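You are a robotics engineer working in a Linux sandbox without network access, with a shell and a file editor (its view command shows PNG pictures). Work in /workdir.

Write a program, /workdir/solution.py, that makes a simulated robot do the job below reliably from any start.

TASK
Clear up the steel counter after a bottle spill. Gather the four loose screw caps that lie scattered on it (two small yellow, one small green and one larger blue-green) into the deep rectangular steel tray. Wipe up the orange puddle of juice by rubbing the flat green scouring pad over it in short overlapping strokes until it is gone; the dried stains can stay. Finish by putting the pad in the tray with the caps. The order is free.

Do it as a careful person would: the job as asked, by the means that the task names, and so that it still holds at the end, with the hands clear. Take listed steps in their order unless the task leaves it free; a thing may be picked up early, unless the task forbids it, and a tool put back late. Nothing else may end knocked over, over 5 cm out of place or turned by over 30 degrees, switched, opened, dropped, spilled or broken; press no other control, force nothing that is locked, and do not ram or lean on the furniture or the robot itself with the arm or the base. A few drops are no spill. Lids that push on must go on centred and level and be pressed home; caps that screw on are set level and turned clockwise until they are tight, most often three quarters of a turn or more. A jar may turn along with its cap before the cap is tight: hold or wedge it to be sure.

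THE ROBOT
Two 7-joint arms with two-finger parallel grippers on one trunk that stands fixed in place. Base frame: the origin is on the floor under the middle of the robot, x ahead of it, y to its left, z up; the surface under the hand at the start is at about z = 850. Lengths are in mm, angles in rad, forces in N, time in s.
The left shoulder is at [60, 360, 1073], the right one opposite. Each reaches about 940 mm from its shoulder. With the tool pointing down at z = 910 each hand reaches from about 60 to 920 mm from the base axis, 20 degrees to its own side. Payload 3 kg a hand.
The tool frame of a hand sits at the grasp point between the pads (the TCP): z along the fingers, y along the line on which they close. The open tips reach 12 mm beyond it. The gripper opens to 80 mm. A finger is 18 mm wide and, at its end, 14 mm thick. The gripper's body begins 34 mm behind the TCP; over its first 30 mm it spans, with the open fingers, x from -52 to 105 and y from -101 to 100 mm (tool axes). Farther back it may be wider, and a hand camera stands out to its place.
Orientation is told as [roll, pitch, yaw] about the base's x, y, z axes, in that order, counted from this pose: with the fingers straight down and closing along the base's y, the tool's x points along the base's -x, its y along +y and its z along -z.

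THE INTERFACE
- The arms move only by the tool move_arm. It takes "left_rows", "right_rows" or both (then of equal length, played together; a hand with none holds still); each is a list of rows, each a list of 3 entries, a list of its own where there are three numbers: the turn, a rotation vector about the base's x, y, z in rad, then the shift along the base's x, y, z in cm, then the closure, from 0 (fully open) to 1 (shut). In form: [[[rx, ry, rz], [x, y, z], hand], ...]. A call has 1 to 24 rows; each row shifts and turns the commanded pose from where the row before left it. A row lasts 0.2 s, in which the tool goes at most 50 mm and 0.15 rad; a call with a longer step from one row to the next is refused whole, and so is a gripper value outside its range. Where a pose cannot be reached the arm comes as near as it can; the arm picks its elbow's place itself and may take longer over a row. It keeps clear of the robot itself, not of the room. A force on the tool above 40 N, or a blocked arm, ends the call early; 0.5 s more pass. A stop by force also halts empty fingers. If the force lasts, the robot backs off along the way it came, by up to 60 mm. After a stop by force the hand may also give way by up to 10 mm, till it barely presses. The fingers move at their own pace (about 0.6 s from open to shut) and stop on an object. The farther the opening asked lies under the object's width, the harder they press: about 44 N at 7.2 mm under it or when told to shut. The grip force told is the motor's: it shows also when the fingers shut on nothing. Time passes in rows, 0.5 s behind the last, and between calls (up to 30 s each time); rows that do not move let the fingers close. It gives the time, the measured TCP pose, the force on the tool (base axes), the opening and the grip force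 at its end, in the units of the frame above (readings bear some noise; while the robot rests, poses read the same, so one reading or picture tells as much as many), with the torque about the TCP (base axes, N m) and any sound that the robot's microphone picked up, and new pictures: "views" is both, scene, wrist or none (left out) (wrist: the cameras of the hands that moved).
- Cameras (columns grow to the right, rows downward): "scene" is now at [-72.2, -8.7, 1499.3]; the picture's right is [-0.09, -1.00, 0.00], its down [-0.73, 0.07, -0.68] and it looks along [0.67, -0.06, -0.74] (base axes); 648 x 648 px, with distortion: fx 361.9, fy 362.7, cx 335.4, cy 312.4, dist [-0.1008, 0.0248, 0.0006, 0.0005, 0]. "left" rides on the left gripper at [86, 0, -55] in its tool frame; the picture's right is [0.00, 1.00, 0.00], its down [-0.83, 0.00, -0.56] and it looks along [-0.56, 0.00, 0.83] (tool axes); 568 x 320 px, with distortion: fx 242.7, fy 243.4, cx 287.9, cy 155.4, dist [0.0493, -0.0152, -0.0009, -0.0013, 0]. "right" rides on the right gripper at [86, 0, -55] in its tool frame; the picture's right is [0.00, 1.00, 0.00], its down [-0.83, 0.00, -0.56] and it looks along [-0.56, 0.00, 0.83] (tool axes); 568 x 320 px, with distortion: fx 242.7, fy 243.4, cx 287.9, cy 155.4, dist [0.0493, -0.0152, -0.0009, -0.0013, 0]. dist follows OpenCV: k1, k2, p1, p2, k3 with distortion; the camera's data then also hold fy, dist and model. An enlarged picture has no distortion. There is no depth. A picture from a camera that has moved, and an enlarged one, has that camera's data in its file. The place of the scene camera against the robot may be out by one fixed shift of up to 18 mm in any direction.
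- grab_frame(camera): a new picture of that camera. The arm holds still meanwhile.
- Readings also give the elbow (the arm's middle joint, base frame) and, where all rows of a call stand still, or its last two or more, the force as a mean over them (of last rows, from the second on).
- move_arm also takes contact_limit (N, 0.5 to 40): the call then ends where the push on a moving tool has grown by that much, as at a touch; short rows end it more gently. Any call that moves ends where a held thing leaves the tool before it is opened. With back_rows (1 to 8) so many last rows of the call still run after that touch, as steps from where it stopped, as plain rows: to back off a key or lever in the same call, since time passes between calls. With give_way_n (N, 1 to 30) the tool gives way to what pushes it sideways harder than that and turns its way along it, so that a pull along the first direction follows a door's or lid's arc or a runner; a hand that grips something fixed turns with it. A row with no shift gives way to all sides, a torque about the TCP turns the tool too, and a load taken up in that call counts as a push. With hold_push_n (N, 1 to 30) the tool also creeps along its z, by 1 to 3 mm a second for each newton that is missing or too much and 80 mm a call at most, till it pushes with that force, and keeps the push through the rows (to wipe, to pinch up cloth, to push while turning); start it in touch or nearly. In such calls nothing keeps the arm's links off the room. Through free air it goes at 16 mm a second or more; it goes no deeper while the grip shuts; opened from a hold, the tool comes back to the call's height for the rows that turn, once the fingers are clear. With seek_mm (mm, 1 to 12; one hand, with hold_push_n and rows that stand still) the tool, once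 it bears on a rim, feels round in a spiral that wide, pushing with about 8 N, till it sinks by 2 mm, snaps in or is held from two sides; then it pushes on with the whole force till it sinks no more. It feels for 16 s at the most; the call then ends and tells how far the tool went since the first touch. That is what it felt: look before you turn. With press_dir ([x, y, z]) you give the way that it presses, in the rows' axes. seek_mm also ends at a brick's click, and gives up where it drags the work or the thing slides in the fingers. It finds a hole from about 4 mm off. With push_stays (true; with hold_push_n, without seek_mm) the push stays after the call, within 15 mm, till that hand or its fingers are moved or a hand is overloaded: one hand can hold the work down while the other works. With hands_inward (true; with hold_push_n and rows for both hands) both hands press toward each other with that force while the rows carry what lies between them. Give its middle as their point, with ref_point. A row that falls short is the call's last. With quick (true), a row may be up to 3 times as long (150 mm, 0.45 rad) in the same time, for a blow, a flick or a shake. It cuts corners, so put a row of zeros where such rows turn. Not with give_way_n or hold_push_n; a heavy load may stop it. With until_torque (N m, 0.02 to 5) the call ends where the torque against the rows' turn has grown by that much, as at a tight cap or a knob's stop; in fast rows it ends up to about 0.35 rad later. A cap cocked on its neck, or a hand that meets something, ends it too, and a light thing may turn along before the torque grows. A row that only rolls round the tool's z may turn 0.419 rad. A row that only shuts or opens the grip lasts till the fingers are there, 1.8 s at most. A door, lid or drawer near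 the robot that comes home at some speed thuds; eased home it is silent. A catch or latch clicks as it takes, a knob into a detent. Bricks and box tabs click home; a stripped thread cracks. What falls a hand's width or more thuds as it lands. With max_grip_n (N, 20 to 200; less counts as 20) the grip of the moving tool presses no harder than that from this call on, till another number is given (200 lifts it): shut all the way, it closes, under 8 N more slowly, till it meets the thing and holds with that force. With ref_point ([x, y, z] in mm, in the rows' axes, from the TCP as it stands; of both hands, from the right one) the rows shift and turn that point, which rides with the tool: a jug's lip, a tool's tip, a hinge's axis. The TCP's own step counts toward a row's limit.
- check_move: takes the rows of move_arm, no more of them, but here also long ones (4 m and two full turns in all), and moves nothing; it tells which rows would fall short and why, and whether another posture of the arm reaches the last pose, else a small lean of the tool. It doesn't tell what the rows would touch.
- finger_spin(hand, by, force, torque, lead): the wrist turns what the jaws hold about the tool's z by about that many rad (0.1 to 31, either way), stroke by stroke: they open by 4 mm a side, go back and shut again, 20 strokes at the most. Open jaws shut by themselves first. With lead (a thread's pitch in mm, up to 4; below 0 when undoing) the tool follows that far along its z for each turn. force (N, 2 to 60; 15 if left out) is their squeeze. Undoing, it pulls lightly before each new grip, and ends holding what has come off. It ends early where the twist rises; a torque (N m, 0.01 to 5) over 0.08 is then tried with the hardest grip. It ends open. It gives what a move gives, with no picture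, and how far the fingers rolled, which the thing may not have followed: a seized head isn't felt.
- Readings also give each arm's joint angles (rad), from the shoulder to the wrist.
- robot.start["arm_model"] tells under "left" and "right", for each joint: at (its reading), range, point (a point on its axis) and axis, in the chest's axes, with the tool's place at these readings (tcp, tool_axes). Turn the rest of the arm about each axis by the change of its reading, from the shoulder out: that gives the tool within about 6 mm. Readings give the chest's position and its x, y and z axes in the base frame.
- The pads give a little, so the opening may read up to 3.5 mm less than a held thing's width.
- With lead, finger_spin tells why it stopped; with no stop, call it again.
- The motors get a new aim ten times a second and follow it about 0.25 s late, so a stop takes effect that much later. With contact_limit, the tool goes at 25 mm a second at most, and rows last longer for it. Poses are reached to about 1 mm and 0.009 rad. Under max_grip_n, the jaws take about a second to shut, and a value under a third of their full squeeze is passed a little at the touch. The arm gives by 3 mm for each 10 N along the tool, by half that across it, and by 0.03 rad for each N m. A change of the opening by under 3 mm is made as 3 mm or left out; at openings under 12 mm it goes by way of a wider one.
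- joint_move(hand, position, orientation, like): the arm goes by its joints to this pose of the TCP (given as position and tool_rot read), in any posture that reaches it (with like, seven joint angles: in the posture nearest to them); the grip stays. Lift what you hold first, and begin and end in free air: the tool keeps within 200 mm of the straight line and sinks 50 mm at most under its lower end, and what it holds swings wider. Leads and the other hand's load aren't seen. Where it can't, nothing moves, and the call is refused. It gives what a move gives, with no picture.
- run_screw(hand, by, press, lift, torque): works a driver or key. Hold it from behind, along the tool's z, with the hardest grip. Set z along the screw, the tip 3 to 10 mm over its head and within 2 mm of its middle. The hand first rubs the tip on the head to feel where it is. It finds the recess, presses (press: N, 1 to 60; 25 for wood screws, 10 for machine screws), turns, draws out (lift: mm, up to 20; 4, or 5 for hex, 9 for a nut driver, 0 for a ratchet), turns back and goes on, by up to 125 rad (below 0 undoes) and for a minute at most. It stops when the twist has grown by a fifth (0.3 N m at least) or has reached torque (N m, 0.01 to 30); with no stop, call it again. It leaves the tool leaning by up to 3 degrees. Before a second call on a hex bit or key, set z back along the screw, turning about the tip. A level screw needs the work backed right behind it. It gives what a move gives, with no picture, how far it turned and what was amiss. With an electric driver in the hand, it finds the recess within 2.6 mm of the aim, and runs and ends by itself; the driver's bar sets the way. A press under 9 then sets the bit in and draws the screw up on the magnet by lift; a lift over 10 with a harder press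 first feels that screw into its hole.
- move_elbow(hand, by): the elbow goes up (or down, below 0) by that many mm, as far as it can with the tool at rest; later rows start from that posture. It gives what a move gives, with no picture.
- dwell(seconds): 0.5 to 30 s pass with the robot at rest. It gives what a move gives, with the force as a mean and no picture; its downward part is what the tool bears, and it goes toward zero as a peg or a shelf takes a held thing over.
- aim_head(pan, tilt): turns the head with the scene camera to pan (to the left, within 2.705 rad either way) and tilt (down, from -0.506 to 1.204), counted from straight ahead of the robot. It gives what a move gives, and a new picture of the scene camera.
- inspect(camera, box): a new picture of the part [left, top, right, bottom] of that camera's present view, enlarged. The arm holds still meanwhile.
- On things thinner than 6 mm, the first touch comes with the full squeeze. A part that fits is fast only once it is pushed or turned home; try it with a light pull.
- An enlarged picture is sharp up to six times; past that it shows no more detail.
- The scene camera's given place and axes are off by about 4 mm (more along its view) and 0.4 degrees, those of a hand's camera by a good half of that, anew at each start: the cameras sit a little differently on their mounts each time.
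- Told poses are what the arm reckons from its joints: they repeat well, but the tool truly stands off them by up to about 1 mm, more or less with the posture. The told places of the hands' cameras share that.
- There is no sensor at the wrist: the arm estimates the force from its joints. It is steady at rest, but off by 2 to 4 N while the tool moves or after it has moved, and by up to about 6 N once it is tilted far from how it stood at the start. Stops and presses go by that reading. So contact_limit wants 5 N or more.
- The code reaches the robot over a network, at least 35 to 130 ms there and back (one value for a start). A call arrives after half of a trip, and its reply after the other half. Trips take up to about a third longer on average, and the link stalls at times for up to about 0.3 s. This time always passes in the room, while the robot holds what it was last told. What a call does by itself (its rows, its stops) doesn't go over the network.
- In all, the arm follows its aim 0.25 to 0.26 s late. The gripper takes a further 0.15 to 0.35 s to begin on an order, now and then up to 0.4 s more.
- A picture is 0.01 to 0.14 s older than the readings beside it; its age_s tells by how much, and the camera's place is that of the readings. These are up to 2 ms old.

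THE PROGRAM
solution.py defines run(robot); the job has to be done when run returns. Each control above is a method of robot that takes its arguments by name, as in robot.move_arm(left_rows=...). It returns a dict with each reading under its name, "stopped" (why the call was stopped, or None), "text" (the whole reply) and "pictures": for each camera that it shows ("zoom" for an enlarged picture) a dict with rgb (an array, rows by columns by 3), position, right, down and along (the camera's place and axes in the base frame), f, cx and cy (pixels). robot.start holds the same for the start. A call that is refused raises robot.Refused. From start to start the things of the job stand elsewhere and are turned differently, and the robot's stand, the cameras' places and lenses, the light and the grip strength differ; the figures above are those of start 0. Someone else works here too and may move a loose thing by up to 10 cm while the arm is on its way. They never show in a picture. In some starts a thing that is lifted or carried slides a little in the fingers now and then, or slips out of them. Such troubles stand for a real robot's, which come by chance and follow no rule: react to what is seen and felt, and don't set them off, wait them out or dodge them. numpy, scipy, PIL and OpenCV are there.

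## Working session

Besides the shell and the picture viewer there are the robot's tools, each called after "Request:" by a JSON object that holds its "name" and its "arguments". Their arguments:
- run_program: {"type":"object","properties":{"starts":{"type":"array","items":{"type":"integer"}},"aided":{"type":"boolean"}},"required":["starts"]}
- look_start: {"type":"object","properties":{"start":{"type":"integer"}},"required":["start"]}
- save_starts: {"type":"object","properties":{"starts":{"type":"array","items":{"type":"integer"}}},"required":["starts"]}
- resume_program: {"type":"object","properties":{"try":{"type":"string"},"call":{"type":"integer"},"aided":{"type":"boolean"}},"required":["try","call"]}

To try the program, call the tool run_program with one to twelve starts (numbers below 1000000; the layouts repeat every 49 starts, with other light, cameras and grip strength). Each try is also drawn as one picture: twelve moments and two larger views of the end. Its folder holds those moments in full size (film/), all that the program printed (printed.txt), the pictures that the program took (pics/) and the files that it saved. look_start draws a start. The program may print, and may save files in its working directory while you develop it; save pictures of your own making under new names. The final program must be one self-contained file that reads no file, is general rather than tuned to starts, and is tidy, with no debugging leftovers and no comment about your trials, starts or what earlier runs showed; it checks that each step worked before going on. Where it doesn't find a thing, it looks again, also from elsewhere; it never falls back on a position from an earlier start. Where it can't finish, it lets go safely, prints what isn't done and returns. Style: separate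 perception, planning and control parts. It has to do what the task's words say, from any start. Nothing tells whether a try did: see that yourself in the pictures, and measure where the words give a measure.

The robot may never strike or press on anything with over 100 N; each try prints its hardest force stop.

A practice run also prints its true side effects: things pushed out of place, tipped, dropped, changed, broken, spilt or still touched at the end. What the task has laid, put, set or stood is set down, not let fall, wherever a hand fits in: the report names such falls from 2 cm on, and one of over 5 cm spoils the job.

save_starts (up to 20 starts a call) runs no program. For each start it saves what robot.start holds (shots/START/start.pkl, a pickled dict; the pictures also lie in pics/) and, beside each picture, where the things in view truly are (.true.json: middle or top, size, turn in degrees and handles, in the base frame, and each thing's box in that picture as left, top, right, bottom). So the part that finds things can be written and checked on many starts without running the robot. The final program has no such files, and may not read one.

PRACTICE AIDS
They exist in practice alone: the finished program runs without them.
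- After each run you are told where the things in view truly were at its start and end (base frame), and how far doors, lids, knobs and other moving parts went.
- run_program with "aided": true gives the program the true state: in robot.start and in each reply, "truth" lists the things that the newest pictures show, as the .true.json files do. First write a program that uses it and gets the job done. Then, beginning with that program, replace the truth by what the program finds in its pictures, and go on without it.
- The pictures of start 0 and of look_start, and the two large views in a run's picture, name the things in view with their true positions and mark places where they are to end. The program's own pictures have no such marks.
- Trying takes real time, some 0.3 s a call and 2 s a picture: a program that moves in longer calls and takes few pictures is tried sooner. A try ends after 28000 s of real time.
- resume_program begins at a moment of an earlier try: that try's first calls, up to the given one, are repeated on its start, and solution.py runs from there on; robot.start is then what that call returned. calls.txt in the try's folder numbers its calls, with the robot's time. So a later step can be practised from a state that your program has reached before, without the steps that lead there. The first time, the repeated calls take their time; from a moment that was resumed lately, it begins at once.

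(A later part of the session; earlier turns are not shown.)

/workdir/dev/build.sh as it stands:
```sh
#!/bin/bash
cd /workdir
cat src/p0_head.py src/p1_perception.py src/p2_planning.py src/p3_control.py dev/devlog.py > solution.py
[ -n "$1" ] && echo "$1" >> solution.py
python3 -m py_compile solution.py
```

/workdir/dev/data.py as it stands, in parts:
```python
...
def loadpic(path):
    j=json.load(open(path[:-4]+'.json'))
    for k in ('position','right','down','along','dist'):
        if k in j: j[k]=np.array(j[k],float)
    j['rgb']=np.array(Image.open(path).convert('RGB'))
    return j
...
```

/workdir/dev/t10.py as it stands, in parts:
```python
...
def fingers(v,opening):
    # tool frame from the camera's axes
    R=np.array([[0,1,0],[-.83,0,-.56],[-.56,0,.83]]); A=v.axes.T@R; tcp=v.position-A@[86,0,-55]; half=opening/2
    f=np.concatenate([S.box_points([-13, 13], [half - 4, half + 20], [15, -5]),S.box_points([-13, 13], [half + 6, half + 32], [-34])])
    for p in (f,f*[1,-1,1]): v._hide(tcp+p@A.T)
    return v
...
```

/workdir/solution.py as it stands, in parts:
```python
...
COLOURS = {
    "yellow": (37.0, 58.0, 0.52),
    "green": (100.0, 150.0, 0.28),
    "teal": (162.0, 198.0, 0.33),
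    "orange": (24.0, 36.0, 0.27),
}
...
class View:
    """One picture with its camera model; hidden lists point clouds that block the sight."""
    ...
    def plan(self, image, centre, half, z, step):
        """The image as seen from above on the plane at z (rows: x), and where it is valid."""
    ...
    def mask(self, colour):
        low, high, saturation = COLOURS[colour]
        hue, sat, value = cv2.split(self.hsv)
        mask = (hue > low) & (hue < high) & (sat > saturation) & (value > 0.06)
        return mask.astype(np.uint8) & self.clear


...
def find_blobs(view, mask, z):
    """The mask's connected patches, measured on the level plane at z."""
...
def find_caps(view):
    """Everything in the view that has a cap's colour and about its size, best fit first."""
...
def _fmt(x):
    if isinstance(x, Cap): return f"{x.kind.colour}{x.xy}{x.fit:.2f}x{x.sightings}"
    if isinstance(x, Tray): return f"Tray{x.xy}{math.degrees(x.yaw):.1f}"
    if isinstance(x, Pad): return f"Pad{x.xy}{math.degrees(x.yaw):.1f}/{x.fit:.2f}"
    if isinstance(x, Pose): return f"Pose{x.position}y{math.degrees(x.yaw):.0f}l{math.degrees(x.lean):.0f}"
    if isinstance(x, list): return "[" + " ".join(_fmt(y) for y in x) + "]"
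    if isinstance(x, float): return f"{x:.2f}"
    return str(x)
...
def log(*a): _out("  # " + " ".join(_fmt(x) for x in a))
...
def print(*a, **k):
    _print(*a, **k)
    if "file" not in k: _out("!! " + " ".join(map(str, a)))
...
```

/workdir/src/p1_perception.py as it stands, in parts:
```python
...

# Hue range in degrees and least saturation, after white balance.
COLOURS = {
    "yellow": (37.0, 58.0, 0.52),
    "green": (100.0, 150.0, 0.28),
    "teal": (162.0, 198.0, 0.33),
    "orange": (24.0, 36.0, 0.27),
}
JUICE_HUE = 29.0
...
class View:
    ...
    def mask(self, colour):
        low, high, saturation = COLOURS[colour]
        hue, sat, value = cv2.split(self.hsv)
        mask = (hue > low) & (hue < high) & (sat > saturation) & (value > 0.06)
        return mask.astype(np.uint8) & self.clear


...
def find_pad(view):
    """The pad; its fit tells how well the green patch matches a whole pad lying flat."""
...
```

```bash
cd /workdir; sed -n 330,620p src/p3_control.py
```

```text
    def choose_arm(self, xy, plan):
        """The arm for a thing at xy, and its plan; the one on that side of the tray comes first."""
        for arm in sorted(self.rig.arms, key=lambda arm: arm.reach.outward * (self.tray.xy[1] - xy[1])):
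            pose = plan(arm.reach)
            if pose and reaches_tray(self.tray, arm.reach):
                self.make_way(arm, xy)
                return arm, pose
        raise StepFailed("neither hand can take the thing where it lies")

    def lay_in_tray(self, arm, plan, travel_z):
        """Carry the load over the tray, lower it until it rests, let go and draw back."""
        self.make_way(arm, self.tray.xy)
        for _ in range(3):
            rest = plan()
            if rest is None:
                raise StepFailed("no place in the tray is within reach")
            log("rest", rest, room_within(rest, self.tray), arm.reach.stretch(rest))
            arm.move(self.legs_to(arm, rest.at_z(travel_z), travel_z), views="both")
            arm.check_load()
            if self.follow_tray():
                continue
            short = arm.feel_to(rest)
            arm.check_load()
            if short < 40:
                arm.release()
                arm.move([(rest.at_z(travel_z), STEADY)], views="wrist")
                return rest
            arm.move([(arm.pose.at_z(travel_z), STEADY)])
        raise StepFailed("the way into the tray is not clear")

    def put_back(self, arm):
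        """Set the load down where it was picked up."""
        above = self.way_up(arm.picked_at, PAD_TRAVEL_Z)
        arm.move(self.legs_to(arm, above, PAD_TRAVEL_Z))
        arm.feel_to(arm.picked_at)

    def let_go(self):
        """Set down whatever a hand still holds, and draw the hands up."""
        for arm in self.rig.arms:
            if arm.holds_load:
                try:
                    self.put_back(arm)
                except StepFailed:
                    arm.feel_to(arm.pose.at_z(COUNTER_Z + FINGER_REACH + 2))
            if arm.load is not None:
                arm.release()
            if arm.pose.position[2] < TRAVEL_Z - 15:
                self.rig.play({arm: arm.rows([(self.way_up(arm.pose), SLOW)])})

    # The caps.

    def gather_caps(self):
        while any(self.lacking(kind) for kind in CAP_KINDS):
            cap = self.next_cap()
            if cap is None:
                self.viewpoint += 1
                raise StepFailed("a cap is not in sight")
            self.loose = [other for other in self.loose if other is not cap]
            self.setbacks.append(cap)
            self.store_cap(self.pick_cap(cap))
            self.setbacks.pop()

    def next_cap(self):
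        """Of the likeliest caps, the one that has given least trouble; then from right to left."""
        def trouble(cap):
            return sum(cap.same_as(other) for other in self.setbacks)

        wanted = []
        for kind in CAP_KINDS:
            hopeful = [cap for cap in of_kind(self.loose, kind) if trouble(cap) < 2 * cap.sightings]
            hopeful.sort(key=lambda cap: (-cap.sightings, trouble(cap)))
            wanted += hopeful[:self.lacking(kind)]
        return min(wanted, key=lambda cap: (trouble(cap), cap.xy[1]), default=None)

    def sight_cap(self, arm, cap):
        """The cap as the hand's camera now sees it, wherever it lies, and the clutter round it."""
        view = self.rig.view(arm.side)
        seen = of_kind(sort_caps([view], self.tray)[1], cap.kind)
        if not seen:
            return None, []
        cap = min(seen, key=lambda other: distance(other.xy, cap.xy) - 100 * other.fit)
        return cap, coloured_spots(view, cap.xy, 110.0)

    def pick_cap(self, cap):
        """Come over the cap, find it afresh, see on the way down that it is still there, and grip."""
        clutter = [other.xy for other in self.loose]
        arm, grasp = self.choose_arm(
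            cap.xy, lambda reach: plan_cap_grasp(cap, self.tray, clutter, reach, reach.working_yaw))
        arm.set_opening(2 * (cap.kind.radius + CAP_GAP))
        doubted = None
        for _ in range(5):
            arm.move(self.legs_to(arm, grasp.backed_to(TRAVEL_Z)), views="both")
            self.follow_tray()
            name = f"the {cap.kind.colour} cap"
            cap, clutter = self.sight_cap(arm, cap)
            if cap is None:
                raise StepFailed(f"{name} is not where it was seen")
            grasp = plan_cap_grasp(cap, self.tray, clutter, arm.reach, grasp.yaw)
            log("hover", cap, grasp, grasp and room_beside(grasp, self.tray))
            if grasp is None:
                raise StepFailed(f"no grasp reaches {name}")
            if distance(grasp.backed_to(TRAVEL_Z).position, arm.pose.position) > 40:
                continue
            arm.move([(grasp.backed_to(TRAVEL_Z), STEADY)])
            near = grasp.backed_to(grasp.position[2] + cap.kind.height + 14)
            arm.move([(near, GUARDED)], contact_limit=TOUCH_N, views="wrist")
            seen, _ = self.sight_cap(arm, cap)
            log("near", seen)
            if seen and distance(seen.xy, cap.xy) < 10:
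                grasp = replace(grasp, position=grasp.position + at_height((seen.xy - cap.xy) / 3, 0))
            elif doubted is None or distance(doubted.xy, cap.xy) > 4:
                doubted = cap
                continue
            if arm.feel_to(grasp) > 4:
                raise StepFailed(f"the fingers met something beside {name}")
            arm.grip(0.0, max_grip_n=CAP_GRIP_N)
            arm.take(cap, grasp)
            return arm
        raise StepFailed("the cap does not keep its place")

    def store_cap(self, arm):
        kind, grasp = arm.load.kind, arm.picked_at
        rest = self.lay_in_tray(
            arm, lambda: plan_cap_rest(kind, grasp, self.tray, self.stored, arm.reach), TRAVEL_Z)
        seen = of_kind(sort_caps([self.rig.view(arm.side)], self.tray)[0], kind)
        seen = [cap for cap in seen if distance(cap.xy, rest.position[:2]) < 22]
        log("placed", seen)
        if not seen:
            raise StepFailed(f"the {kind.colour} cap is not where it was set down")
        self.stored.append(seen[0])

    # The pad.

    def use_pad(self):
        """Wipe up the puddle with the pad, and lay the pad in the tray."""
        if self.pad is None:
            self.viewpoint += 1
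            raise StepFailed("the pad is not in sight")
        if self.wiped and self.pad_stored:
            return
        arm = self.pick_pad()
        if not self.wiped:
            self.wipe(arm)
        self.store_pad(arm)

    def pick_pad(self):
        """Come over the pad, find it afresh, see on the way down that it is still there, and pinch."""
        arm, pinch = self.choose_arm(
            self.pad.xy, lambda reach: plan_pad_pinch(self.pad, self.tray, reach, reach.working_yaw))
        arm.set_opening(PINCH_OPENING)
        doubted = None
        for _ in range(5):
            arm.move(self.legs_to(arm, pinch.at_z(PAD_LOOK_Z)), views="both")
            self.follow_tray()
            pad = find_pad(self.rig.view(arm.side))
            pinch = pad and plan_pad_pinch(pad, self.tray, arm.reach, pinch.yaw)
            log("pad hover", pad, pinch)
            if pinch is None:
                raise StepFailed("the pad is not where it was seen")
            if distance(pinch.position[:2], arm.pose.position[:2]) > 30:
                continue
            arm.move([(pinch.at_z(TRAVEL_Z), STEADY)])
            arm.move([(pinch.at_z(pinch.position[2] + 30), GUARDED)], contact_limit=TOUCH_N, views="wrist")
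            still_there = pad_lies_at(self.rig.view(arm.side), pad)
            log("pad near", still_there)
            if still_there or (doubted and distance(doubted.xy, pad.xy) < 6):
                self.pinch_pad(arm, pad, pinch)
                return arm
            doubted = pad
        raise StepFailed("the pad does not keep its place")

    def pinch_pad(self, arm, pad, pinch):
        """Press the open fingers on the pad and shut them, so that it rises in a fold between them."""
        push = PINCH_PUSH_N[min(self.failed_pinches, len(PINCH_PUSH_N) - 1)]
        arm.feel_to(pinch.at_z(pinch.position[2] - 2))
        arm.grip(PINCH_OPENING, rows=5, hold_push_n=push, max_grip_n=PAD_GRIP_N)
        arm.grip(0.0, rows=6, hold_push_n=push)
        self.pad = None
        self.failed_pinches += 1
        arm.take(pad, pinch)
        arm.move([(pinch.at_z(PAD_HOVER_Z + 4), SLOW)])
        arm.check_load()
        self.failed_pinches -= 1

    def carry_pad(self, arm, goal, **options):
        arm.move([(pose, STEADY) for pose in plan_pad_carry(arm.pose, goal, self.tray)], **options)
        arm.check_load()

    def wipe(self, arm):
        """Rub the pad over the puddle, and over whatever is left of it, until it is gone."""
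        yaw = arm.pose.yaw
        if self.puddle is None:
            self.look_under_pad(arm)
        self.make_way(arm, self.puddle.xy)
        juice = self.puddle.outline
        for _ in range(WIPE_PASSES):
            strokes = plan_strokes(juice, yaw, self.tray)
            if len(strokes) < 2:
                raise StepFailed("the tray leaves no room to wipe")
            self.rub(arm, strokes)
            self.carry_pad(arm, plan_pad_aside(self.puddle, yaw, self.tray, arm.reach), views="both")
            juice = self.check_puddle()
            if self.wiped:
                return
        raise StepFailed("some juice is left")

    def look_under_pad(self, arm):
        """Take the pad away from where it lay, in case it hid the puddle."""
        away = replace(plan_look(self.tray, arm.reach), yaw=arm.pose.yaw, lean=0.0)
        arm.move(self.legs_to(arm, away), views="both")
        self.note_puddle(find_puddle(self.rig.view("scene")))
        if self.puddle is None:
            self.viewpoint += 1
            raise StepFailed("the puddle is not in sight")

    def rub(self, arm, strokes):
        """Press the pad on the counter, follow the strokes, and lift it off."""
        self.carry_pad(arm, strokes[0].at_z(PAD_HOVER_Z))
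        if arm.feel_to(strokes[0]) > 20:
            raise StepFailed("the pad met something above the counter")
        arm.grip(0.0, rows=3, hold_push_n=WIPE_PUSH_N)
        level = arm.pose.position[2]
        rows = arm.rows([(pose.at_z(level), WIPE_STEP) for pose in strokes[1:]])
        stopped = self.rig.play({arm: rows}, hold_push_n=WIPE_PUSH_N)
        if stopped:
            raise StepFailed(f"the strokes were cut short ({stopped})")
        arm.move([(strokes[-1].at_z(PAD_HOVER_Z + 4), SLOW)])
        arm.check_load()

    def check_puddle(self):
        """Look closely at the puddle's place; gives the spots where juice is left."""
        view = self.rig.scene_close_up(self.puddle.xy, 110.0)
        juice = juice_left(view, self.puddle)
        self.wiped = len(juice) < JUICE_SPECK
        log("juice left", len(juice), view.shows(self.puddle.xy, 45.0))
        return juice

    def store_pad(self, arm):
        yaw = arm.pose.yaw
        self.lay_in_tray(arm, lambda: plan_pad_rest(self.tray, self.stored, arm.reach, yaw), PAD_TRAVEL_Z)
        self.pad = find_pad(self.rig.view(arm.side))
        log("pad placed", self.pad)
        if not self.pad_stored:
            raise StepFailed("the pad does not lie in the tray")

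    # The whole.

    def final_check(self):
        """See how the counter and the tray now stand, and leave the hands clear of both."""
        self.survey()
        self.raise_hands()
        if self.puddle is not None:
            self.check_puddle()

    def undone(self):
        items = [f"a {kind.colour} cap is not in the tray" for kind in CAP_KINDS if self.lacking(kind)]
        if not self.wiped:
            items.append("the puddle is not wiped up")
        if not self.pad_stored:
            items.append("the pad is not in the tray")
        return items

    def persist(self, step):
        """Do a step; after a failure let go, look again and retry."""
        for _ in range(ATTEMPTS):
            try:
                if not self.surveyed:
                    self.survey()
                step()
                return
            except StepFailed as failure:
                print(f"Looking again: {failure}.")
                self.surveyed = False
                with contextlib.suppress(StepFailed):
                    self.let_go()

    def run(self):
        for _ in range(ROUNDS):
            for step in (self.gather_caps, self.use_pad, self.final_check):
                self.persist(step)
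            if not self.undone():
                print("The caps and the pad are in the tray, and the puddle is wiped up.")
                return
        print("Not done: " + "; ".join(self.undone()) + ".")


def run(robot):
    Job(robot).run()
```

```bash
cd /workdir; ls runs | tail -30; grep -n -B4 -A3 "near None" runs/009_start492/log.txt | cut -c1-200; ls runs/009_start492/pics | head -80; cat dev/mont.py; cat dev/summ.py
```

```text
006_start11
006_start5
007_start1
007_start11
007_start2
007_start25
007_start27
007_start29
007_start3
007_start4
007_start6
007_start7
008_start1
008_start11
008_start12
008_start2
008_start25
008_start27
008_start29
008_start3
008_start4
008_start7
009_start1042
009_start2021
009_start3061
009_start492
009_start4979
009_start545
009_start597
009_start9825
40-  # tray fit Tray[ 650.7 -154.3]178.2 1.23 1.00
41-  # hover green[496.2  81.6]0.87x1 Pose[496.2  81.6 863. ]y-92l0 45.55
42-[90] t=65.3 l Pose[497.   82.2 994.6]y-92l0 F=[ 0.3 -0.8  1.9] w=52.9 g=0.1  
43-[95] t=70.1 l Pose[495.3  82.2 887.9]y-92l0 F=[ 0.4 -1.2  1.7] w=52.9 g=0.0 cont8.0 
44:  # near None
45-[98] t=71.9 l Pose[495.8  81.5 994.9]y-92l0 F=[ 0.2 -0.8  0.4] w=52.9 g=0.1  
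46-  # tray fit Tray[ 650.8 -154.5]178.1 1.22 1.00
47-  # hover green[496.5  81.7]0.87x1 Pose[496.5  81.7 863. ]y-92l0 45.64
48-[100] t=73.0 l Pose[496.4  81.3 995.8]y-92l-0 F=[-0.2 -0.3 -0.4] w=52.9 g=0.0  
49-[105] t=77.9 l Pose[496.8  81.7 887.2]y-92l0 F=[ 0.3 -0.7  0.5] w=52.9 g=0.1 cont8.0 
50:  # near None
51-[107] t=80.1 l Pose[496.8  81.5 862.4]y-92l0 F=[ 1.7 -1.4  1.6] w=52.9 g=0.2 cont8.0 
52-[110] t=82.1 l Pose[496.8  81.5 862.7]y-92l0 F=[ 2.3 -0.8  0.6] w=26.3 g=22.3 max_25.0 
53-  # rest Pose[ 624.2 -203.2  866.6]y-92l12 14.30 680.62
000_left.json
000_left.png
000_right.json
000_right.png
000_scene.json
000_scene.png
001_left.json
001_left.png
001_right.json
001_right.png
001_scene.json
001_scene.png
002_right.json
002_right.png
003_right.json
003_right.png
003_scene.json
003_scene.png
005_right.json
005_right.png
009_right.json
009_right.png
009_scene.json
009_scene.png
013_right.json
013_right.png
014_right.json
014_right.png
014_scene.json
014_scene.png
016_right.json
016_right.png
020_right.json
020_right.png
020_scene.json
020_scene.png
024_right.json
024_right.png
027_left.json
027_left.png
027_scene.json
027_scene.png
029_left.json
029_left.png
031_left.json
031_left.png
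031_scene.json
031_scene.png
033_left.json
033_left.png
037_left.json
037_left.png
037_scene.json
037_scene.png
041_left.json
041_left.png
042_left.json
042_left.png
042_scene.json
042_scene.png
044_left.json
044_left.png
048_left.json
048_left.png
048_scene.json
048_scene.png
052_left.json
052_left.png
053_left.json
053_left.png
053_scene.json
053_scene.png
055_left.json
055_left.png
070_left.json
070_left.png
070_scene.json
070_scene.png
071_zoom.json
071_zoom.png
import sys
from PIL import Image, ImageDraw
out=sys.argv[1]; cols=int(sys.argv[2]); w=int(sys.argv[3]); fs=sys.argv[4:]
ims=[]
for f in fs:
    im=Image.open(f).convert('RGB'); im=im.resize((w,int(im.height*w/im.width)),Image.LANCZOS)
    ImageDraw.Draw(im).text((3,3),f.replace('runs/','').replace('pics/',''),fill=(255,255,0)); ims.append(im)
rows=[ims[i:i+cols] for i in range(0,len(ims),cols)]
H=sum(max(i.height for i in r) for r in rows)
M=Image.new('RGB',(w*cols,H)); y=0
for r in rows:
    for k,i in enumerate(r): M.paste(i,(k*w,y))
    y+=max(i.height for i in r)
M.save(out)
import sys,glob,re
import numpy as np
for d in sorted(glob.glob(f'runs/{sys.argv[1]}_start*')):
    L=open(d+'/log.txt').read()
    sv=re.search(r'survey .* loose (.*)',L).group(1)
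    first=[(k,np.array([float(x),float(y)])) for k,x,y in re.findall(r'(\w+)\[\s*(-?[\d.]+)\s+(-?[\d.]+)\s*\]',sv)]
    out=[]
    for k,x,y in re.findall(r'hover (\w+)\[\s*(-?[\d.]+)\s+(-?[\d.]+)\s*\]',L):
        out.append('%s%.0f'%(k[0],min([np.linalg.norm(p-[float(x),float(y)]) for n,p in first if n==k]+[999])))
    w=re.findall(r'w=(\S+) g=\S+ max_25',L)
    print(d[9:],' '.join(out),'| w',' '.join(w),'| nearNone',L.count('near None'),'moved',L.count('MOVED'),'|',re.findall(r'juice left (\d+)',L),[m[:70] for m in re.findall(r'!! (Look.*|Not.*)',L)])
```

```bash
cd /workdir; python3 dev/mont.py /tmp/m1.png 2 568 runs/009_start492/pics/027_left.png runs/009_start492/pics/029_left.png runs/009_start492/pics/031_left.png runs/009_start492/pics/033_left.png
```

```text
(no output)
```

View /tmp/m1.png

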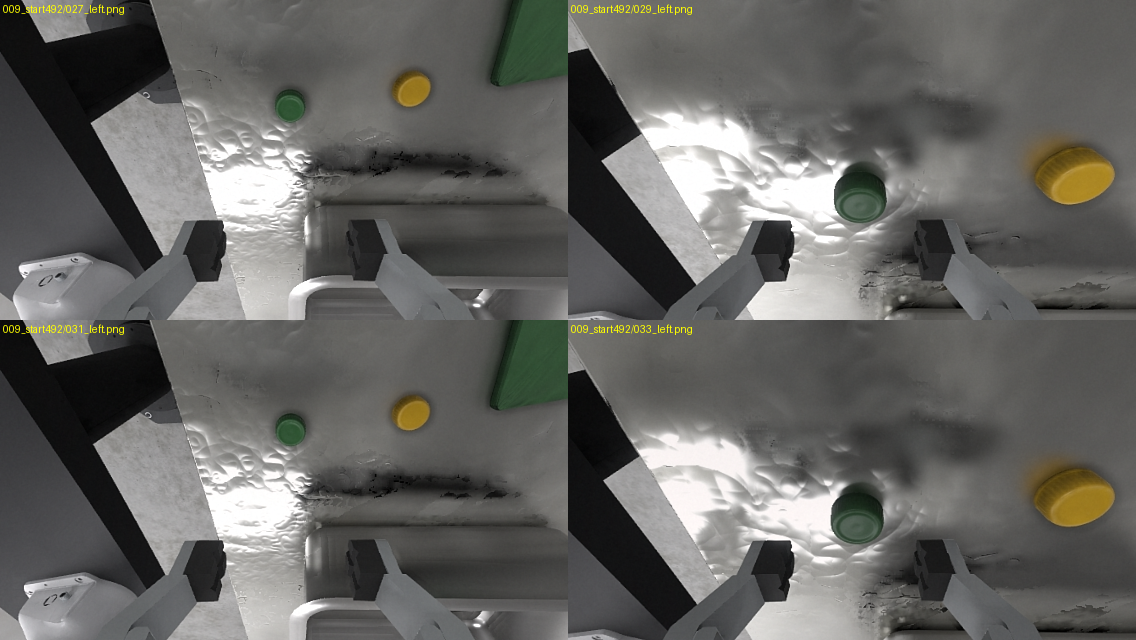

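```bash
cd /workdir; cat dev/data.py; cat dev/t10.py | head -30; cat > /tmp/a.py <<'E'
import sys,json; sys.path.insert(0,'/workdir'); sys.path.insert(0,'/workdir/dev')
import numpy as np, cv2
from PIL import Image
import solution as S
print(open('runs/009_start492/pics/029_left.json').read()[:600])
E
python3 /tmp/a.py
```

```text
import json,pickle,glob,os
import numpy as np, cv2
from PIL import Image
def load(s):
    d=pickle.load(open(f'/workdir/shots/{s}/start.pkl','rb'))
    T={}
    for c in ['scene','left','right']:
        for t in json.load(open(f'/workdir/shots/{s}/pics/000_{c}.true.json'))['things']:
            T[(t['name'],tuple(t['centre']))]=t
    return d,list(T.values())
def starts(): return sorted(int(os.path.basename(p)) for p in glob.glob('/workdir/shots/*'))
def loadpic(path):
    j=json.load(open(path[:-4]+'.json'))
    for k in ('position','right','down','along','dist'):
        if k in j: j[k]=np.array(j[k],float)
    j['rgb']=np.array(Image.open(path).convert('RGB'))
    return j
def tray(T): return [t for t in T if t['name']=='steel pan'][0]
def caps(T): return [t for t in T if t['name']=='lid' and t['centre'][2]<900]
import sys,glob,re,json; sys.path.insert(0,'dev'); sys.path.insert(0,'.')
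import numpy as np, data, solution as S
S.log=lambda *a:None
def fingers(v,opening):
    # tool frame from the camera's axes
    R=np.array([[0,1,0],[-.83,0,-.56],[-.56,0,.83]]); A=v.axes.T@R; tcp=v.position-A@[86,0,-55]; half=opening/2
    f=np.concatenate([S.box_points([-13, 13], [half - 4, half + 20], [15, -5]),S.box_points([-13, 13], [half + 6, half + 32], [-34])])
    for p in (f,f*[1,-1,1]): v._hide(tcp+p@A.T)
    return v
if __name__=='__main__':
  for d in sorted(glob.glob(f'runs/{sys.argv[1]}_start*')):
    s=int(d.split('start')[1]); T=data.load(s%49)[1]; t=data.tray(T); true=S.Tray(np.array(t['centre'][:2]),np.radians(t['yaw']))
    top=fingers(S.View(data.loadpic(d+'/pics/003_right.png')),80)
    def err(tr): return '%5.1f %5.1f %4.1f'%(*(tr.xy-true.xy),np.degrees(S.wrap(tr.yaw-true.yaw,np.pi)))
    o=[]
    for reach in (24,130):
        tr,q,seen=S.refine_tray([top],S.search_tray([top],true.xy+[7,-5],reach,true.yaw+np.radians(np.arange(-5,5.1,2))))
        o.append(err(tr)+' q%.2f s%.2f'%(q,seen))
    sc=S.View(data.loadpic(d+'/pics/001_scene.png')); hands=[fingers(S.View(data.loadpic(d+f'/pics/001_{h}.png')),14) for h in('left','right')]
    e=[]
    for v in hands:
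        for k in S.find_caps(v):
            for c in data.caps(T):
                if S.distance(k.xy,c['centre'][:2])<15 and k.fit>.55: e.append('%s%.0f,%.0f'%(k.kind.colour[0],*(k.xy-c['centre'][:2])))
    print(s,' | '.join(o),' '.join(e))
{"position": [497.6, 168.6, 942.3], "right": [0.9994, -0.0327, 0.0024], "down": [-0.0284, -0.825, 0.5645], "along": [-0.0165, -0.5642, -0.8254], "f": 242.7, "cx": 287.9, "cy": 155.4, "fy": 243.4, "dist": [0.0493, -0.0152, -0.0009, -0.0013, 0], "model": "radial", "age_s": 0.096}
```

```bash
cd /workdir; cat > dev/t11.py <<'E'
import sys,json; sys.path.insert(0,'/workdir'); sys.path.insert(0,'/workdir/dev')
import numpy as np, cv2, data
from PIL import Image
import solution as S
from t10 import fingers
for p in sys.argv[1:]:
    v=fingers(S.View(data.loadpic(p)),52.9)
    print(p, S.find_caps(v))
    for b in S.find_blobs(v,v.mask('green'),855): print('  blob',b.xy,b.area)
    print(v.hsv[[175,185,200,205,210,215],292].round(2).tolist())
E
python3 dev/t11.py runs/009_start492/pics/029_left.png runs/009_start492/pics/033_left.png; grep -n -B3 "near None" runs/009_start545/log.txt runs/008_start2/log.txt | cut -c1-160
```

```text
runs/009_start492/pics/029_left.png [Cap(kind=CapKind(colour='yellow', radius=13.5, height=11.0, count=2), xy=array([592.7,  94.4]), fit=0.92781662940979, sightings=1)]
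  blob [499.1  91.9] 190.36929542350117
[[126.91999816894531, 0.33000001311302185, 0.12999999523162842], [127.13999938964844, 0.3700000047683716, 0.1899999976158142], [140.0399932861328, 0.17000000178813934, 0.38999998569488525], [139.35000610351562, 0.18000000715255737, 0.3799999952316284], [138.50999450683594, 0.17000000178813934, 0.4000000059604645], [136.75999450683594, 0.20999999344348907, 0.3799999952316284]]
runs/009_start492/pics/033_left.png [Cap(kind=CapKind(colour='yellow', radius=13.5, height=11.0, count=2), xy=array([592.6,  94.3]), fit=0.9277493357658386, sightings=1)]
  blob [499.3  91.6] 201.13538253272418
[[129.1199951171875, 0.36000001430511475, 0.10999999940395355], [127.31999969482422, 0.3700000047683716, 0.1599999964237213], [138.50999450683594, 0.1599999964237213, 0.36000001430511475], [138.5500030517578, 0.1899999976158142, 0.3499999940395355], [137.91000366210938, 0.1599999964237213, 0.3700000047683716], [134.27999877929688, 0.20000000298023224, 0.3400000035762787]]
runs/009_start545/log.txt-41-  # hover green[456.8  79.8]0.84x1 Pose[456.8  79.8 863. ]y-86l0 59.26
runs/009_start545/log.txt-42-[92] t=67.6 l Pose[457.4  80.  994.3]y-86l-0 F=[-0.5  1.1  1.4] w=52.8 g=0.0  
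runs/009_start545/log.txt-43-[97] t=72.4 l Pose[457.3  80.  888.3]y-86l-0 F=[0.8 3.2 1.3] w=52.8 g=0.0 cont8.0 
runs/009_start545/log.txt:44:  # near None
--
runs/009_start545/log.txt-47-  # hover green[456.5  80.1]0.85x1 Pose[456.5  80.1 863. ]y-86l0 59.59
runs/009_start545/log.txt-48-[102] t=75.4 l Pose[457.1  79.7 995.2]y-86l-0 F=[ 0.6  2.9 -0.3] w=52.8 g=0.0  
runs/009_start545/log.txt-49-[107] t=80.1 l Pose[456.4  79.8 888.1]y-86l0 F=[0.8 1.9 3. ] w=52.8 g=0.1 cont8.0 
runs/009_start545/log.txt:50:  # near None
--
runs/008_start2/log.txt-56-[112] t=70.3 l Pose[496.2  80.4 995.8]y-92l-0 F=[ 0.5  1.  -0.6] w=52.8 g=0.1  
runs/008_start2/log.txt-57-[118] t=75.2 l Pose[496.9  80.2 888.3]y-92l-0 F=[-1.   1.9  0.6] w=52.8 g=0.1 cont8.0 
runs/008_start2/log.txt-58-      T lid[498, 80, 855] steel[650, -155, 900]y-2 lid[579, -153, 859] lid[670, -118, 865] lid[598, 90, 855] scour[700, 170, 855]
runs/008_start2/log.txt:59:  # near None
--
runs/008_start2/log.txt-64-[124] t=78.2 l Pose[495.8  78.9 995.3]y-92l-0 F=[ 0.7  1.  -0.3] w=52.8 g=0.0  
runs/008_start2/log.txt-65-[132] t=83.2 l Pose[496.4  78.4 887.1]y-92l-0 F=[-0.2  0.4  0.3] w=52.8 g=0.1 cont8.0 
runs/008_start2/log.txt-66-      T lid[498, 80, 855] steel[650, -155, 900]y-2 lid[579, -153, 859] lid[670, -118, 865] lid[598, 90, 855] scour[700, 170, 855]
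runs/008_start2/log.txt:67:  # near None
```

```bash
cd /workdir; cat > dev/t12.py <<'E'
import sys,json,glob,re; sys.path.insert(0,'/workdir'); sys.path.insert(0,'/workdir/dev')
import numpy as np, cv2, data
import solution as S
S.log=lambda *a:None
rows={k.colour:[] for k in S.CAP_KINDS}
for d in sorted(glob.glob('runs/00[789]_start*')):
    L=open(d+'/log.txt').read()
    hov=[(k,np.array([float(x),float(y)])) for k,x,y in re.findall(r'hover (\w+)\[\s*(-?[\d.]+)\s+(-?[\d.]+)\s*\]',L)]
    for p in sorted(glob.glob(d+'/pics/*_[lr]*.png')):
        pic=data.loadpic(p); v=None
        for k,xy in hov:
            kind=[c for c in S.CAP_KINDS if c.colour==k][0]
            if np.linalg.norm(pic['position'][:2]-xy)<140 and pic['position'][2]<1080:
                v=v or S.View(pic)
                patch,valid,_=v.plan(v.rgb,xy,5,850+kind.height,1.0)
                if not valid.all(): continue
                h=cv2.cvtColor(np.median(patch.reshape(-1,3),0)[None,None].astype(np.float32),cv2.COLOR_RGB2HSV)[0,0]
                lo,hi,_=S.COLOURS[k]
                if lo-10<h[0]<hi+10 and h[1]>0.06: rows[k].append((h[1],h[1]*h[2],h[0],h[2],p))
for k,r in rows.items():
    r.sort(); a=np.array([x[:4] for x in r])
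    print(k,len(r),'pct sat,chroma,hue,val'); print(np.percentile(a,[0,5,50,95,100],axis=0).round(3).tolist())
    for x in r[:8]: print('   %.2f %.3f %.0f %.2f %s'%x)
E
python3 dev/t12.py
```

```text
Traceback (most recent call last):
  File "/workdir/dev/t12.py", line 12, in <module>
    kind=[c for c in S.CAP_KINDS if c.colour==k][0]
         ~~~~~~~~~~~~~~~~~~~~~~~~~~~~~~~~~~~~~~~^^^
IndexError: list index out of range
```

```bash
cd /workdir; sed -i "s/re.findall(r'hover (\\\\w+)/re.findall(r'hover (yellow|green|teal)/" dev/t12.py; grep -n hov= dev/t12.py; python3 dev/t12.py
```

```text
8:    hov=[(k,np.array([float(x),float(y)])) for k,x,y in re.findall(r'hover (yellow|green|teal)\[\s*(-?[\d.]+)\s+(-?[\d.]+)\s*\]',L)]
yellow 122 pct sat,chroma,hue,val
[[0.437, 0.171, 39.577, 0.259], [0.504, 0.229, 40.53, 0.33], [0.758, 0.441, 43.442, 0.594], [0.815, 0.582, 44.805, 0.842], [0.833, 0.668, 45.379, 0.964]]
   0.44 0.394 41 0.90 runs/009_start492/pics/003_right.png
   0.46 0.431 42 0.93 runs/009_start1042/pics/003_right.png
   0.48 0.330 40 0.69 runs/008_start3/pics/003_right.png
   0.48 0.427 41 0.89 runs/008_start2/pics/003_right.png
   0.49 0.379 42 0.77 runs/008_start1/pics/003_right.png
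   0.50 0.381 41 0.77 runs/009_start597/pics/003_right.png
   0.50 0.388 41 0.77 runs/008_start7/pics/003_right.png
   0.51 0.387 42 0.75 runs/008_start4/pics/003_right.png
green 53 pct sat,chroma,hue,val
[[0.158, 0.05, 123.263, 0.182], [0.177, 0.052, 124.774, 0.207], [0.412, 0.099, 127.89, 0.296], [0.479, 0.142, 136.434, 0.381], [0.5, 0.143, 138.127, 0.402]]
   0.16 0.060 135 0.38 runs/009_start1042/pics/029_left.png
   0.17 0.061 135 0.36 runs/009_start545/pics/029_left.png
   0.17 0.063 134 0.36 runs/009_start545/pics/029_left.png
   0.18 0.060 133 0.34 runs/009_start545/pics/033_left.png
   0.18 0.060 133 0.34 runs/009_start545/pics/033_left.png
   0.18 0.050 136 0.28 runs/008_start2/pics/033_left.png
   0.18 0.063 138 0.35 runs/008_start11/pics/032_left.png
   0.18 0.065 138 0.36 runs/009_start492/pics/033_left.png
teal 35 pct sat,chroma,hue,val
[[0.344, 0.067, 182.121, 0.153], [0.349, 0.103, 183.041, 0.209], [0.485, 0.129, 183.932, 0.274], [0.574, 0.148, 185.941, 0.338], [0.589, 0.168, 186.095, 0.376]]
   0.34 0.111 186 0.32 runs/008_start11/pics/003_right.png
   0.35 0.104 186 0.30 runs/009_start4979/pics/003_right.png
   0.35 0.101 186 0.29 runs/009_start9825/pics/003_right.png
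   0.39 0.147 186 0.38 runs/009_start1042/pics/003_right.png
   0.40 0.129 184 0.33 runs/009_start2021/pics/003_right.png
   0.40 0.119 184 0.30 runs/008_start1/pics/003_right.png
   0.41 0.107 185 0.26 runs/009_start3061/pics/003_right.png
   0.42 0.123 184 0.29 runs/008_start4/pics/003_right.png
```

```bash
cd /workdir; cp solution.py /tmp/sol_old.py; python3 - <<'E'
p='src/p1_perception.py'; s=open(p).read()
s=s.replace('''# Hue range in degrees and least saturation, after white balance.
COLOURS = {
    "yellow": (37.0, 58.0, 0.52),
    "green": (100.0, 150.0, 0.28),
    "teal": (162.0, 198.0, 0.33),
    "orange": (24.0, 36.0, 0.27),
}''','''# After white balance: the hue range in degrees, the least saturation, and the least
# chroma of a face that glare has made paler than that.
COLOURS = {
    "yellow": (37.0, 58.0, 0.52, 0.30),
    "green": (100.0, 150.0, 0.28, 0.042),
    "teal": (162.0, 198.0, 0.33, 0.08),
    "orange": (24.0, 36.0, 0.27, 1.0),
}''')
s=s.replace('''        low, high, saturation = COLOURS[colour]
        hue, sat, value = cv2.split(self.hsv)
        mask = (hue > low) & (hue < high) & (sat > saturation) & (value > 0.06)
''','''        low, high, saturation, chroma = COLOURS[colour]
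        hue, sat, value = cv2.split(self.hsv)
        paled = (sat > 0.4 * saturation) & (sat * value > chroma)
        mask = (hue > low) & (hue < high) & ((sat > saturation) | paled) & (value > 0.06)
''')
open(p,'w').write(s)
E
dev/build.sh; cat > dev/t13.py <<'E'
import sys,json,glob,re; sys.path.insert(0,'/workdir'); sys.path.insert(0,'/workdir/dev'); sys.path.insert(0,'/tmp')
import numpy as np, cv2, data
from multiprocessing import Pool
import solution as N, sol_old as O
def one(p):
    cv2.setNumThreads(1)
    pic=data.loadpic(p); out=[]
    vn,vo=N.View(pic),O.View(pic)
    a=[c for c in O.find_caps(vo) if c.fit>.35]; b=[c for c in N.find_caps(vn) if c.fit>.35]
    for c in a:
        m=[np.linalg.norm(c.xy-k.xy) for k in b if k.kind.colour==c.kind.colour]
        if not m or min(m)>2.5: out.append('LOST %s%s f%.2f d%.0f'%(c.kind.colour,c.xy.round(),c.fit,min(m+[999])))
    for c in b:
        m=[np.linalg.norm(c.xy-k.xy) for k in a if k.kind.colour==c.kind.colour]
        if not m or min(m)>2.5: out.append('NEW %s%s f%.2f d%.0f'%(c.kind.colour,c.xy.round(),c.fit,min(m+[999])))
    pa,pb=O.find_pad(vo),N.find_pad(vn)
    if (pa is None)!=(pb is None) or (pa and (np.linalg.norm(pa.xy-pb.xy)>4 or abs(pa.fit-pb.fit)>.07)): out.append('PAD %s -> %s'%(pa and O._fmt(pa),pb and N._fmt(pb)))
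    return p,out
fs=sorted(glob.glob('runs/009_start*/pics/*.png'))+sorted(glob.glob('shots/*/pics/*.png'))
fs=[f for f in fs if 'zoom' not in f]
with Pool(8) as P: R=P.map(one,fs)
print(len(fs))
for p,o in R:
    if o: print(p.replace('runs/009_start','').replace('pics/',''),o)
E
nproc; python3 dev/t13.py > /tmp/t13.txt; wc -l /tmp/t13.txt; cut -c1-190 /tmp/t13.txt | head -90
```

```text
2
161 /tmp/t13.txt
464
1042/000_left.png ['PAD Pad[699.4 167.7]97.6/0.89 -> Pad[700.8 168.5]97.9/0.81']
1042/000_scene.png ['PAD Pad[709.6 175.7]98.4/0.83 -> Pad[711.2 175.7]99.3/0.75']
1042/001_scene.png ['PAD Pad[709.9 175.6]98.2/0.84 -> Pad[711.6 176.1]99.3/0.77']
1042/003_right.png ['NEW yellow[ 460. -399.] f0.86 d999']
1042/003_scene.png ['PAD Pad[708.8 175.4]98.7/0.86 -> Pad[710.8 175.8]98.4/0.75']
1042/009_right.png ['LOST green[727. 242.] f0.53 d999']
1042/009_scene.png ['PAD Pad[709.7 175.4]98.5/0.84 -> Pad[711.4 175.9]99.1/0.76']
1042/014_scene.png ['PAD Pad[709.  175.3]98.5/0.86 -> Pad[710.6 175.9]97.4/0.75']
1042/020_right.png ['PAD Pad[692.  224.9]5.5/0.40 -> Pad[692.9 225.1]180.0/0.49']
1042/020_scene.png ['PAD Pad[709.4 174.8]98.8/0.84 -> Pad[711.5 175.5]99.1/0.75']
1042/027_scene.png ['NEW green[664. 230.] f0.58 d263']
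1042/033_scene.png ['PAD Pad[709.3 175.1]98.9/0.83 -> Pad[711.3 175.7]98.9/0.76']
1042/038_scene.png ['NEW green[724. 105.] f0.47 d307', 'PAD Pad[703.1 210.9]9.8/0.45 -> Pad[705.9 211.1]9.7/0.55']
1042/049_left.png ['NEW green[ 616. -206.] f0.74 d999']
1042/049_scene.png ['PAD Pad[708.2 175.3]100.1/0.85 -> Pad[711.7 176.4]98.6/0.77']
1042/069_left.png ['LOST green[ 742. -507.] f0.70 d999', 'LOST green[ 514. -504.] f0.70 d999']
1042/069_scene.png ['PAD Pad[ 830.2 -137.7]179.5/0.50 -> Pad[ 830.4 -138.5]1.0/0.60']
1042/073_left.png ['LOST green[ 606. -310.] f0.51 d7', 'NEW green[ 603. -315.] f0.39 d7']
1042/074_scene.png ['PAD Pad[ 657.2 -154.6]80.1/0.78 -> Pad[ 667.  -156.8]88.1/0.70']
1042/075_right.png ['NEW green[ 449. -142.] f0.66 d999']
1042/076_scene.png ['PAD Pad[ 664.8 -157.1]88.6/0.77 -> Pad[ 660.  -154.7]80.1/0.70']
2021/000_scene.png ['PAD Pad[600.3 124.8]97.4/0.86 -> Pad[601.5 124.9]97.7/0.78']
2021/001_scene.png ['PAD Pad[600.6 124.8]98.0/0.86 -> Pad[601.3 124.5]97.2/0.78']
2021/003_scene.png ['PAD Pad[600.4 124.5]98.2/0.85 -> Pad[601.3 124.6]97.6/0.78']
2021/010_scene.png ['PAD Pad[600.3 124.6]98.2/0.85 -> Pad[601.1 124.7]97.2/0.78']
2021/015_scene.png ['PAD Pad[599.9 125.3]98.2/0.87 -> Pad[601.3 124.8]97.3/0.77']
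2021/021_scene.png ['PAD Pad[600.5 124.5]97.8/0.86 -> Pad[601.6 124.7]97.6/0.78']
2021/034_scene.png ['PAD Pad[600.4 124.7]97.5/0.86 -> Pad[601.  124.5]97.3/0.78']
2021/045_scene.png ['PAD Pad[600.3 124.7]98.2/0.85 -> Pad[601.7 124.5]97.6/0.78']
2021/068_scene.png ['PAD Pad[642.5 100.9]4.3/0.28 -> Pad[621.6 197.9]17.3/0.30']
2021/074_left.png ['LOST green[ 456. -408.] f0.52 d999']
2021/075_scene.png ['LOST green[ 472. -400.] f0.69 d492']
2021/076_right.png ['NEW green[ 655. -229.] f0.68 d999', 'NEW green[ 266. -268.] f0.65 d999']
2021/077_scene.png ['LOST green[ 473. -400.] f0.69 d492']
3061/000_scene.png ['PAD Pad[666.4 123.4]98.4/0.85 -> Pad[667.1 122. ]96.4/0.75']
3061/001_right.png ['PAD Pad[642.7 167.4]8.4/0.32 -> Pad[639.7 158.4]20.1/0.35']
3061/001_scene.png ['PAD Pad[666.2 123. ]98.4/0.87 -> Pad[668.2 123.1]98.1/0.73']
3061/003_scene.png ['PAD Pad[666.2 123.1]98.4/0.86 -> Pad[668.4 123.6]97.9/0.74']
3061/010_scene.png ['PAD Pad[665.9 123.3]99.3/0.86 -> Pad[667.9 122.2]96.4/0.75']
3061/015_scene.png ['PAD Pad[666.2 122.7]99.4/0.85 -> Pad[669.2 123.7]98.4/0.74']
3061/021_scene.png ['PAD Pad[666.1 122.9]99.3/0.87 -> Pad[669.5 122.9]99.0/0.73']
3061/034_left.png ['PAD Pad[ 345.6 -225.9]151.5/0.38 -> Pad[ 337.3 -232.4]1.5/0.54']
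3061/034_scene.png ['PAD Pad[666.3 122.6]99.4/0.84 -> Pad[668.8 122.5]97.4/0.74']
3061/045_scene.png ['PAD Pad[666.6 123.1]99.4/0.84 -> Pad[668.6 122.4]97.2/0.76']
3061/050_scene.png ['PAD Pad[666.2 123. ]99.3/0.85 -> Pad[669.2 123.2]99.3/0.72']
3061/067_scene.png ['PAD Pad[703.6 102.3]1.2/0.26 -> Pad[694.1 202.4]12.5/0.32']
3061/069_scene.png ['PAD Pad[ 686.4 -298.7]167.3/0.36 -> Pad[ 691.8 -270.8]18.5/0.47']
3061/073_left.png ['LOST green[ 409. -265.] f0.38 d8', 'NEW green[ 402. -264.] f0.38 d8']
3061/075_right.png ['LOST green[ 695. -167.] f0.68 d999']
492/000_left.png ['PAD Pad[697.2 170. ]98.3/0.93 -> Pad[698.3 170. ]98.0/0.85']
492/000_scene.png ['NEW green[ 261. -202.] f0.37 d288', 'PAD Pad[716.8 169.6]99.1/0.86 -> Pad[718.8 169.7]97.8/0.78']
492/001_left.png ['PAD Pad[695.9 170.5]98.2/0.95 -> Pad[696.8 170.6]98.0/0.87']
492/001_scene.png ['NEW green[ 261. -200.] f0.37 d287', 'PAD Pad[717.1 169.6]99.2/0.87 -> Pad[718.6 170.1]96.7/0.78']
492/003_right.png ['NEW yellow[ 528. -400.] f0.88 d999']
492/003_scene.png ['NEW green[ 260. -200.] f0.38 d287', 'PAD Pad[716.9 170. ]98.6/0.86 -> Pad[718.4 170.2]97.4/0.78']
492/009_scene.png ['NEW green[ 261. -200.] f0.37 d286', 'PAD Pad[717.5 170.2]98.3/0.87 -> Pad[718.6 169.9]97.2/0.78']
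492/014_scene.png ['NEW green[ 261. -200.] f0.36 d286', 'PAD Pad[717.5 170.4]98.0/0.87 -> Pad[718.9 169.7]97.8/0.78']
492/020_scene.png ['NEW green[ 261. -200.] f0.37 d286', 'PAD Pad[717.5 170.2]98.3/0.87 -> Pad[719.2 170.1]97.8/0.79']
492/027_scene.png ['NEW green[ 261. -201.] f0.37 d287', 'PAD Pad[711.2 201.9]3.4/0.48 -> Pad[714.6 202.3]5.8/0.55']
492/029_left.png ['NEW green[497.  84.] f0.93 d999']
492/031_scene.png ['NEW green[ 261. -201.] f0.36 d286', 'PAD Pad[711.  206.2]4.0/0.45 -> Pad[714.8 205.8]8.1/0.52']
492/033_left.png ['NEW green[497.  84.] f0.92 d999']
492/037_scene.png ['NEW green[ 261. -200.] f0.38 d286']
492/042_scene.png ['NEW green[ 258. -199.] f0.38 d286']
492/048_scene.png ['NEW green[ 261. -200.] f0.37 d287', 'PAD Pad[717.7 169.5]98.0/0.87 -> Pad[718.9 169.8]97.2/0.77']
492/053_left.png ['NEW green[ 625. -206.] f0.73 d999']
492/053_scene.png ['NEW green[ 261. -201.] f0.37 d287', 'PAD Pad[717.2 170.2]98.3/0.86 -> Pad[719.9 169.9]98.4/0.79']
492/070_scene.png ['NEW green[ 261. -200.] f0.37 d287']
492/072_left.png ['LOST green[ 513. -469.] f0.43 d7', 'NEW green[ 511. -476.] f0.40 d7']
492/072_scene.png ['NEW green[ 261. -200.] f0.37 d286', 'PAD Pad[ 823.6 -162.1]178.8/0.42 -> Pad[ 823.3 -162.6]1.5/0.50']
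492/076_left.png ['NEW green[ 602. -297.] f0.35 d999']
492/077_scene.png ['NEW green[ 657. -301.] f0.49 d487', 'NEW green[ 261. -201.] f0.37 d287']
492/079_scene.png ['NEW green[ 657. -301.] f0.53 d486', 'NEW green[ 261. -202.] f0.37 d288', 'PAD Pad[ 677.1 -181.8]88.5/0.66 -> Pad[ 671.1 -182.4]84.3/0.69']
4979/000_scene.png ['PAD Pad[613.1 117. ]97.9/0.86 -> Pad[615.2 117.1]97.4/0.77']
4979/001_right.png ['PAD Pad[589.5 137.3]98.3/0.56 -> Pad[579.9 128.2]110.4/0.58']
4979/001_scene.png ['PAD Pad[612.5 117. ]98.3/0.86 -> Pad[614.3 116.6]95.3/0.78']
4979/003_scene.png ['PAD Pad[612.6 117.6]98.6/0.86 -> Pad[615.  117.3]97.1/0.77']
4979/014_scene.png ['PAD Pad[613.  116.9]98.1/0.86 -> Pad[616.  117.2]97.8/0.75']
4979/020_scene.png ['PAD Pad[612.4 116.8]97.3/0.86 -> Pad[615.5 117.5]97.5/0.76']
4979/038_scene.png ['PAD Pad[608.4 134.6]95.0/0.45 -> Pad[591.3 146.9]46.0/0.54']
4979/044_scene.png ['PAD Pad[612.8 117.1]98.7/0.87 -> Pad[616.1 117.9]98.5/0.78']
4979/071_left.png ['LOST green[ 496. -368.] f0.50 d999']
4979/072_scene.png ['LOST green[ 468. -383.] f0.76 d6', 'NEW green[ 471. -388.] f0.74 d6']
4979/073_right.png ['NEW green[ 278. -210.] f0.69 d999', 'NEW green[ 663. -206.] f0.65 d999']
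4979/074_scene.png ['LOST green[ 470. -383.] f0.75 d4', 'NEW green[ 471. -388.] f0.73 d4']
545/000_scene.png ['NEW green[ 249. -206.] f0.42 d286']
545/001_scene.png ['NEW green[ 249. -206.] f0.41 d286', 'PAD Pad[713.6 163.3]97.8/0.86 -> Pad[715.3 163. ]97.0/0.77']
545/003_scene.png ['NEW green[ 248. -205.] f0.42 d284', 'PAD Pad[713.6 163.2]97.9/0.86 -> Pad[714.9 162.8]97.0/0.76']
545/009_scene.png ['NEW green[ 249. -206.] f0.42 d286', 'PAD Pad[713.5 163. ]97.8/0.85 -> Pad[714.9 163.4]97.3/0.77']
```

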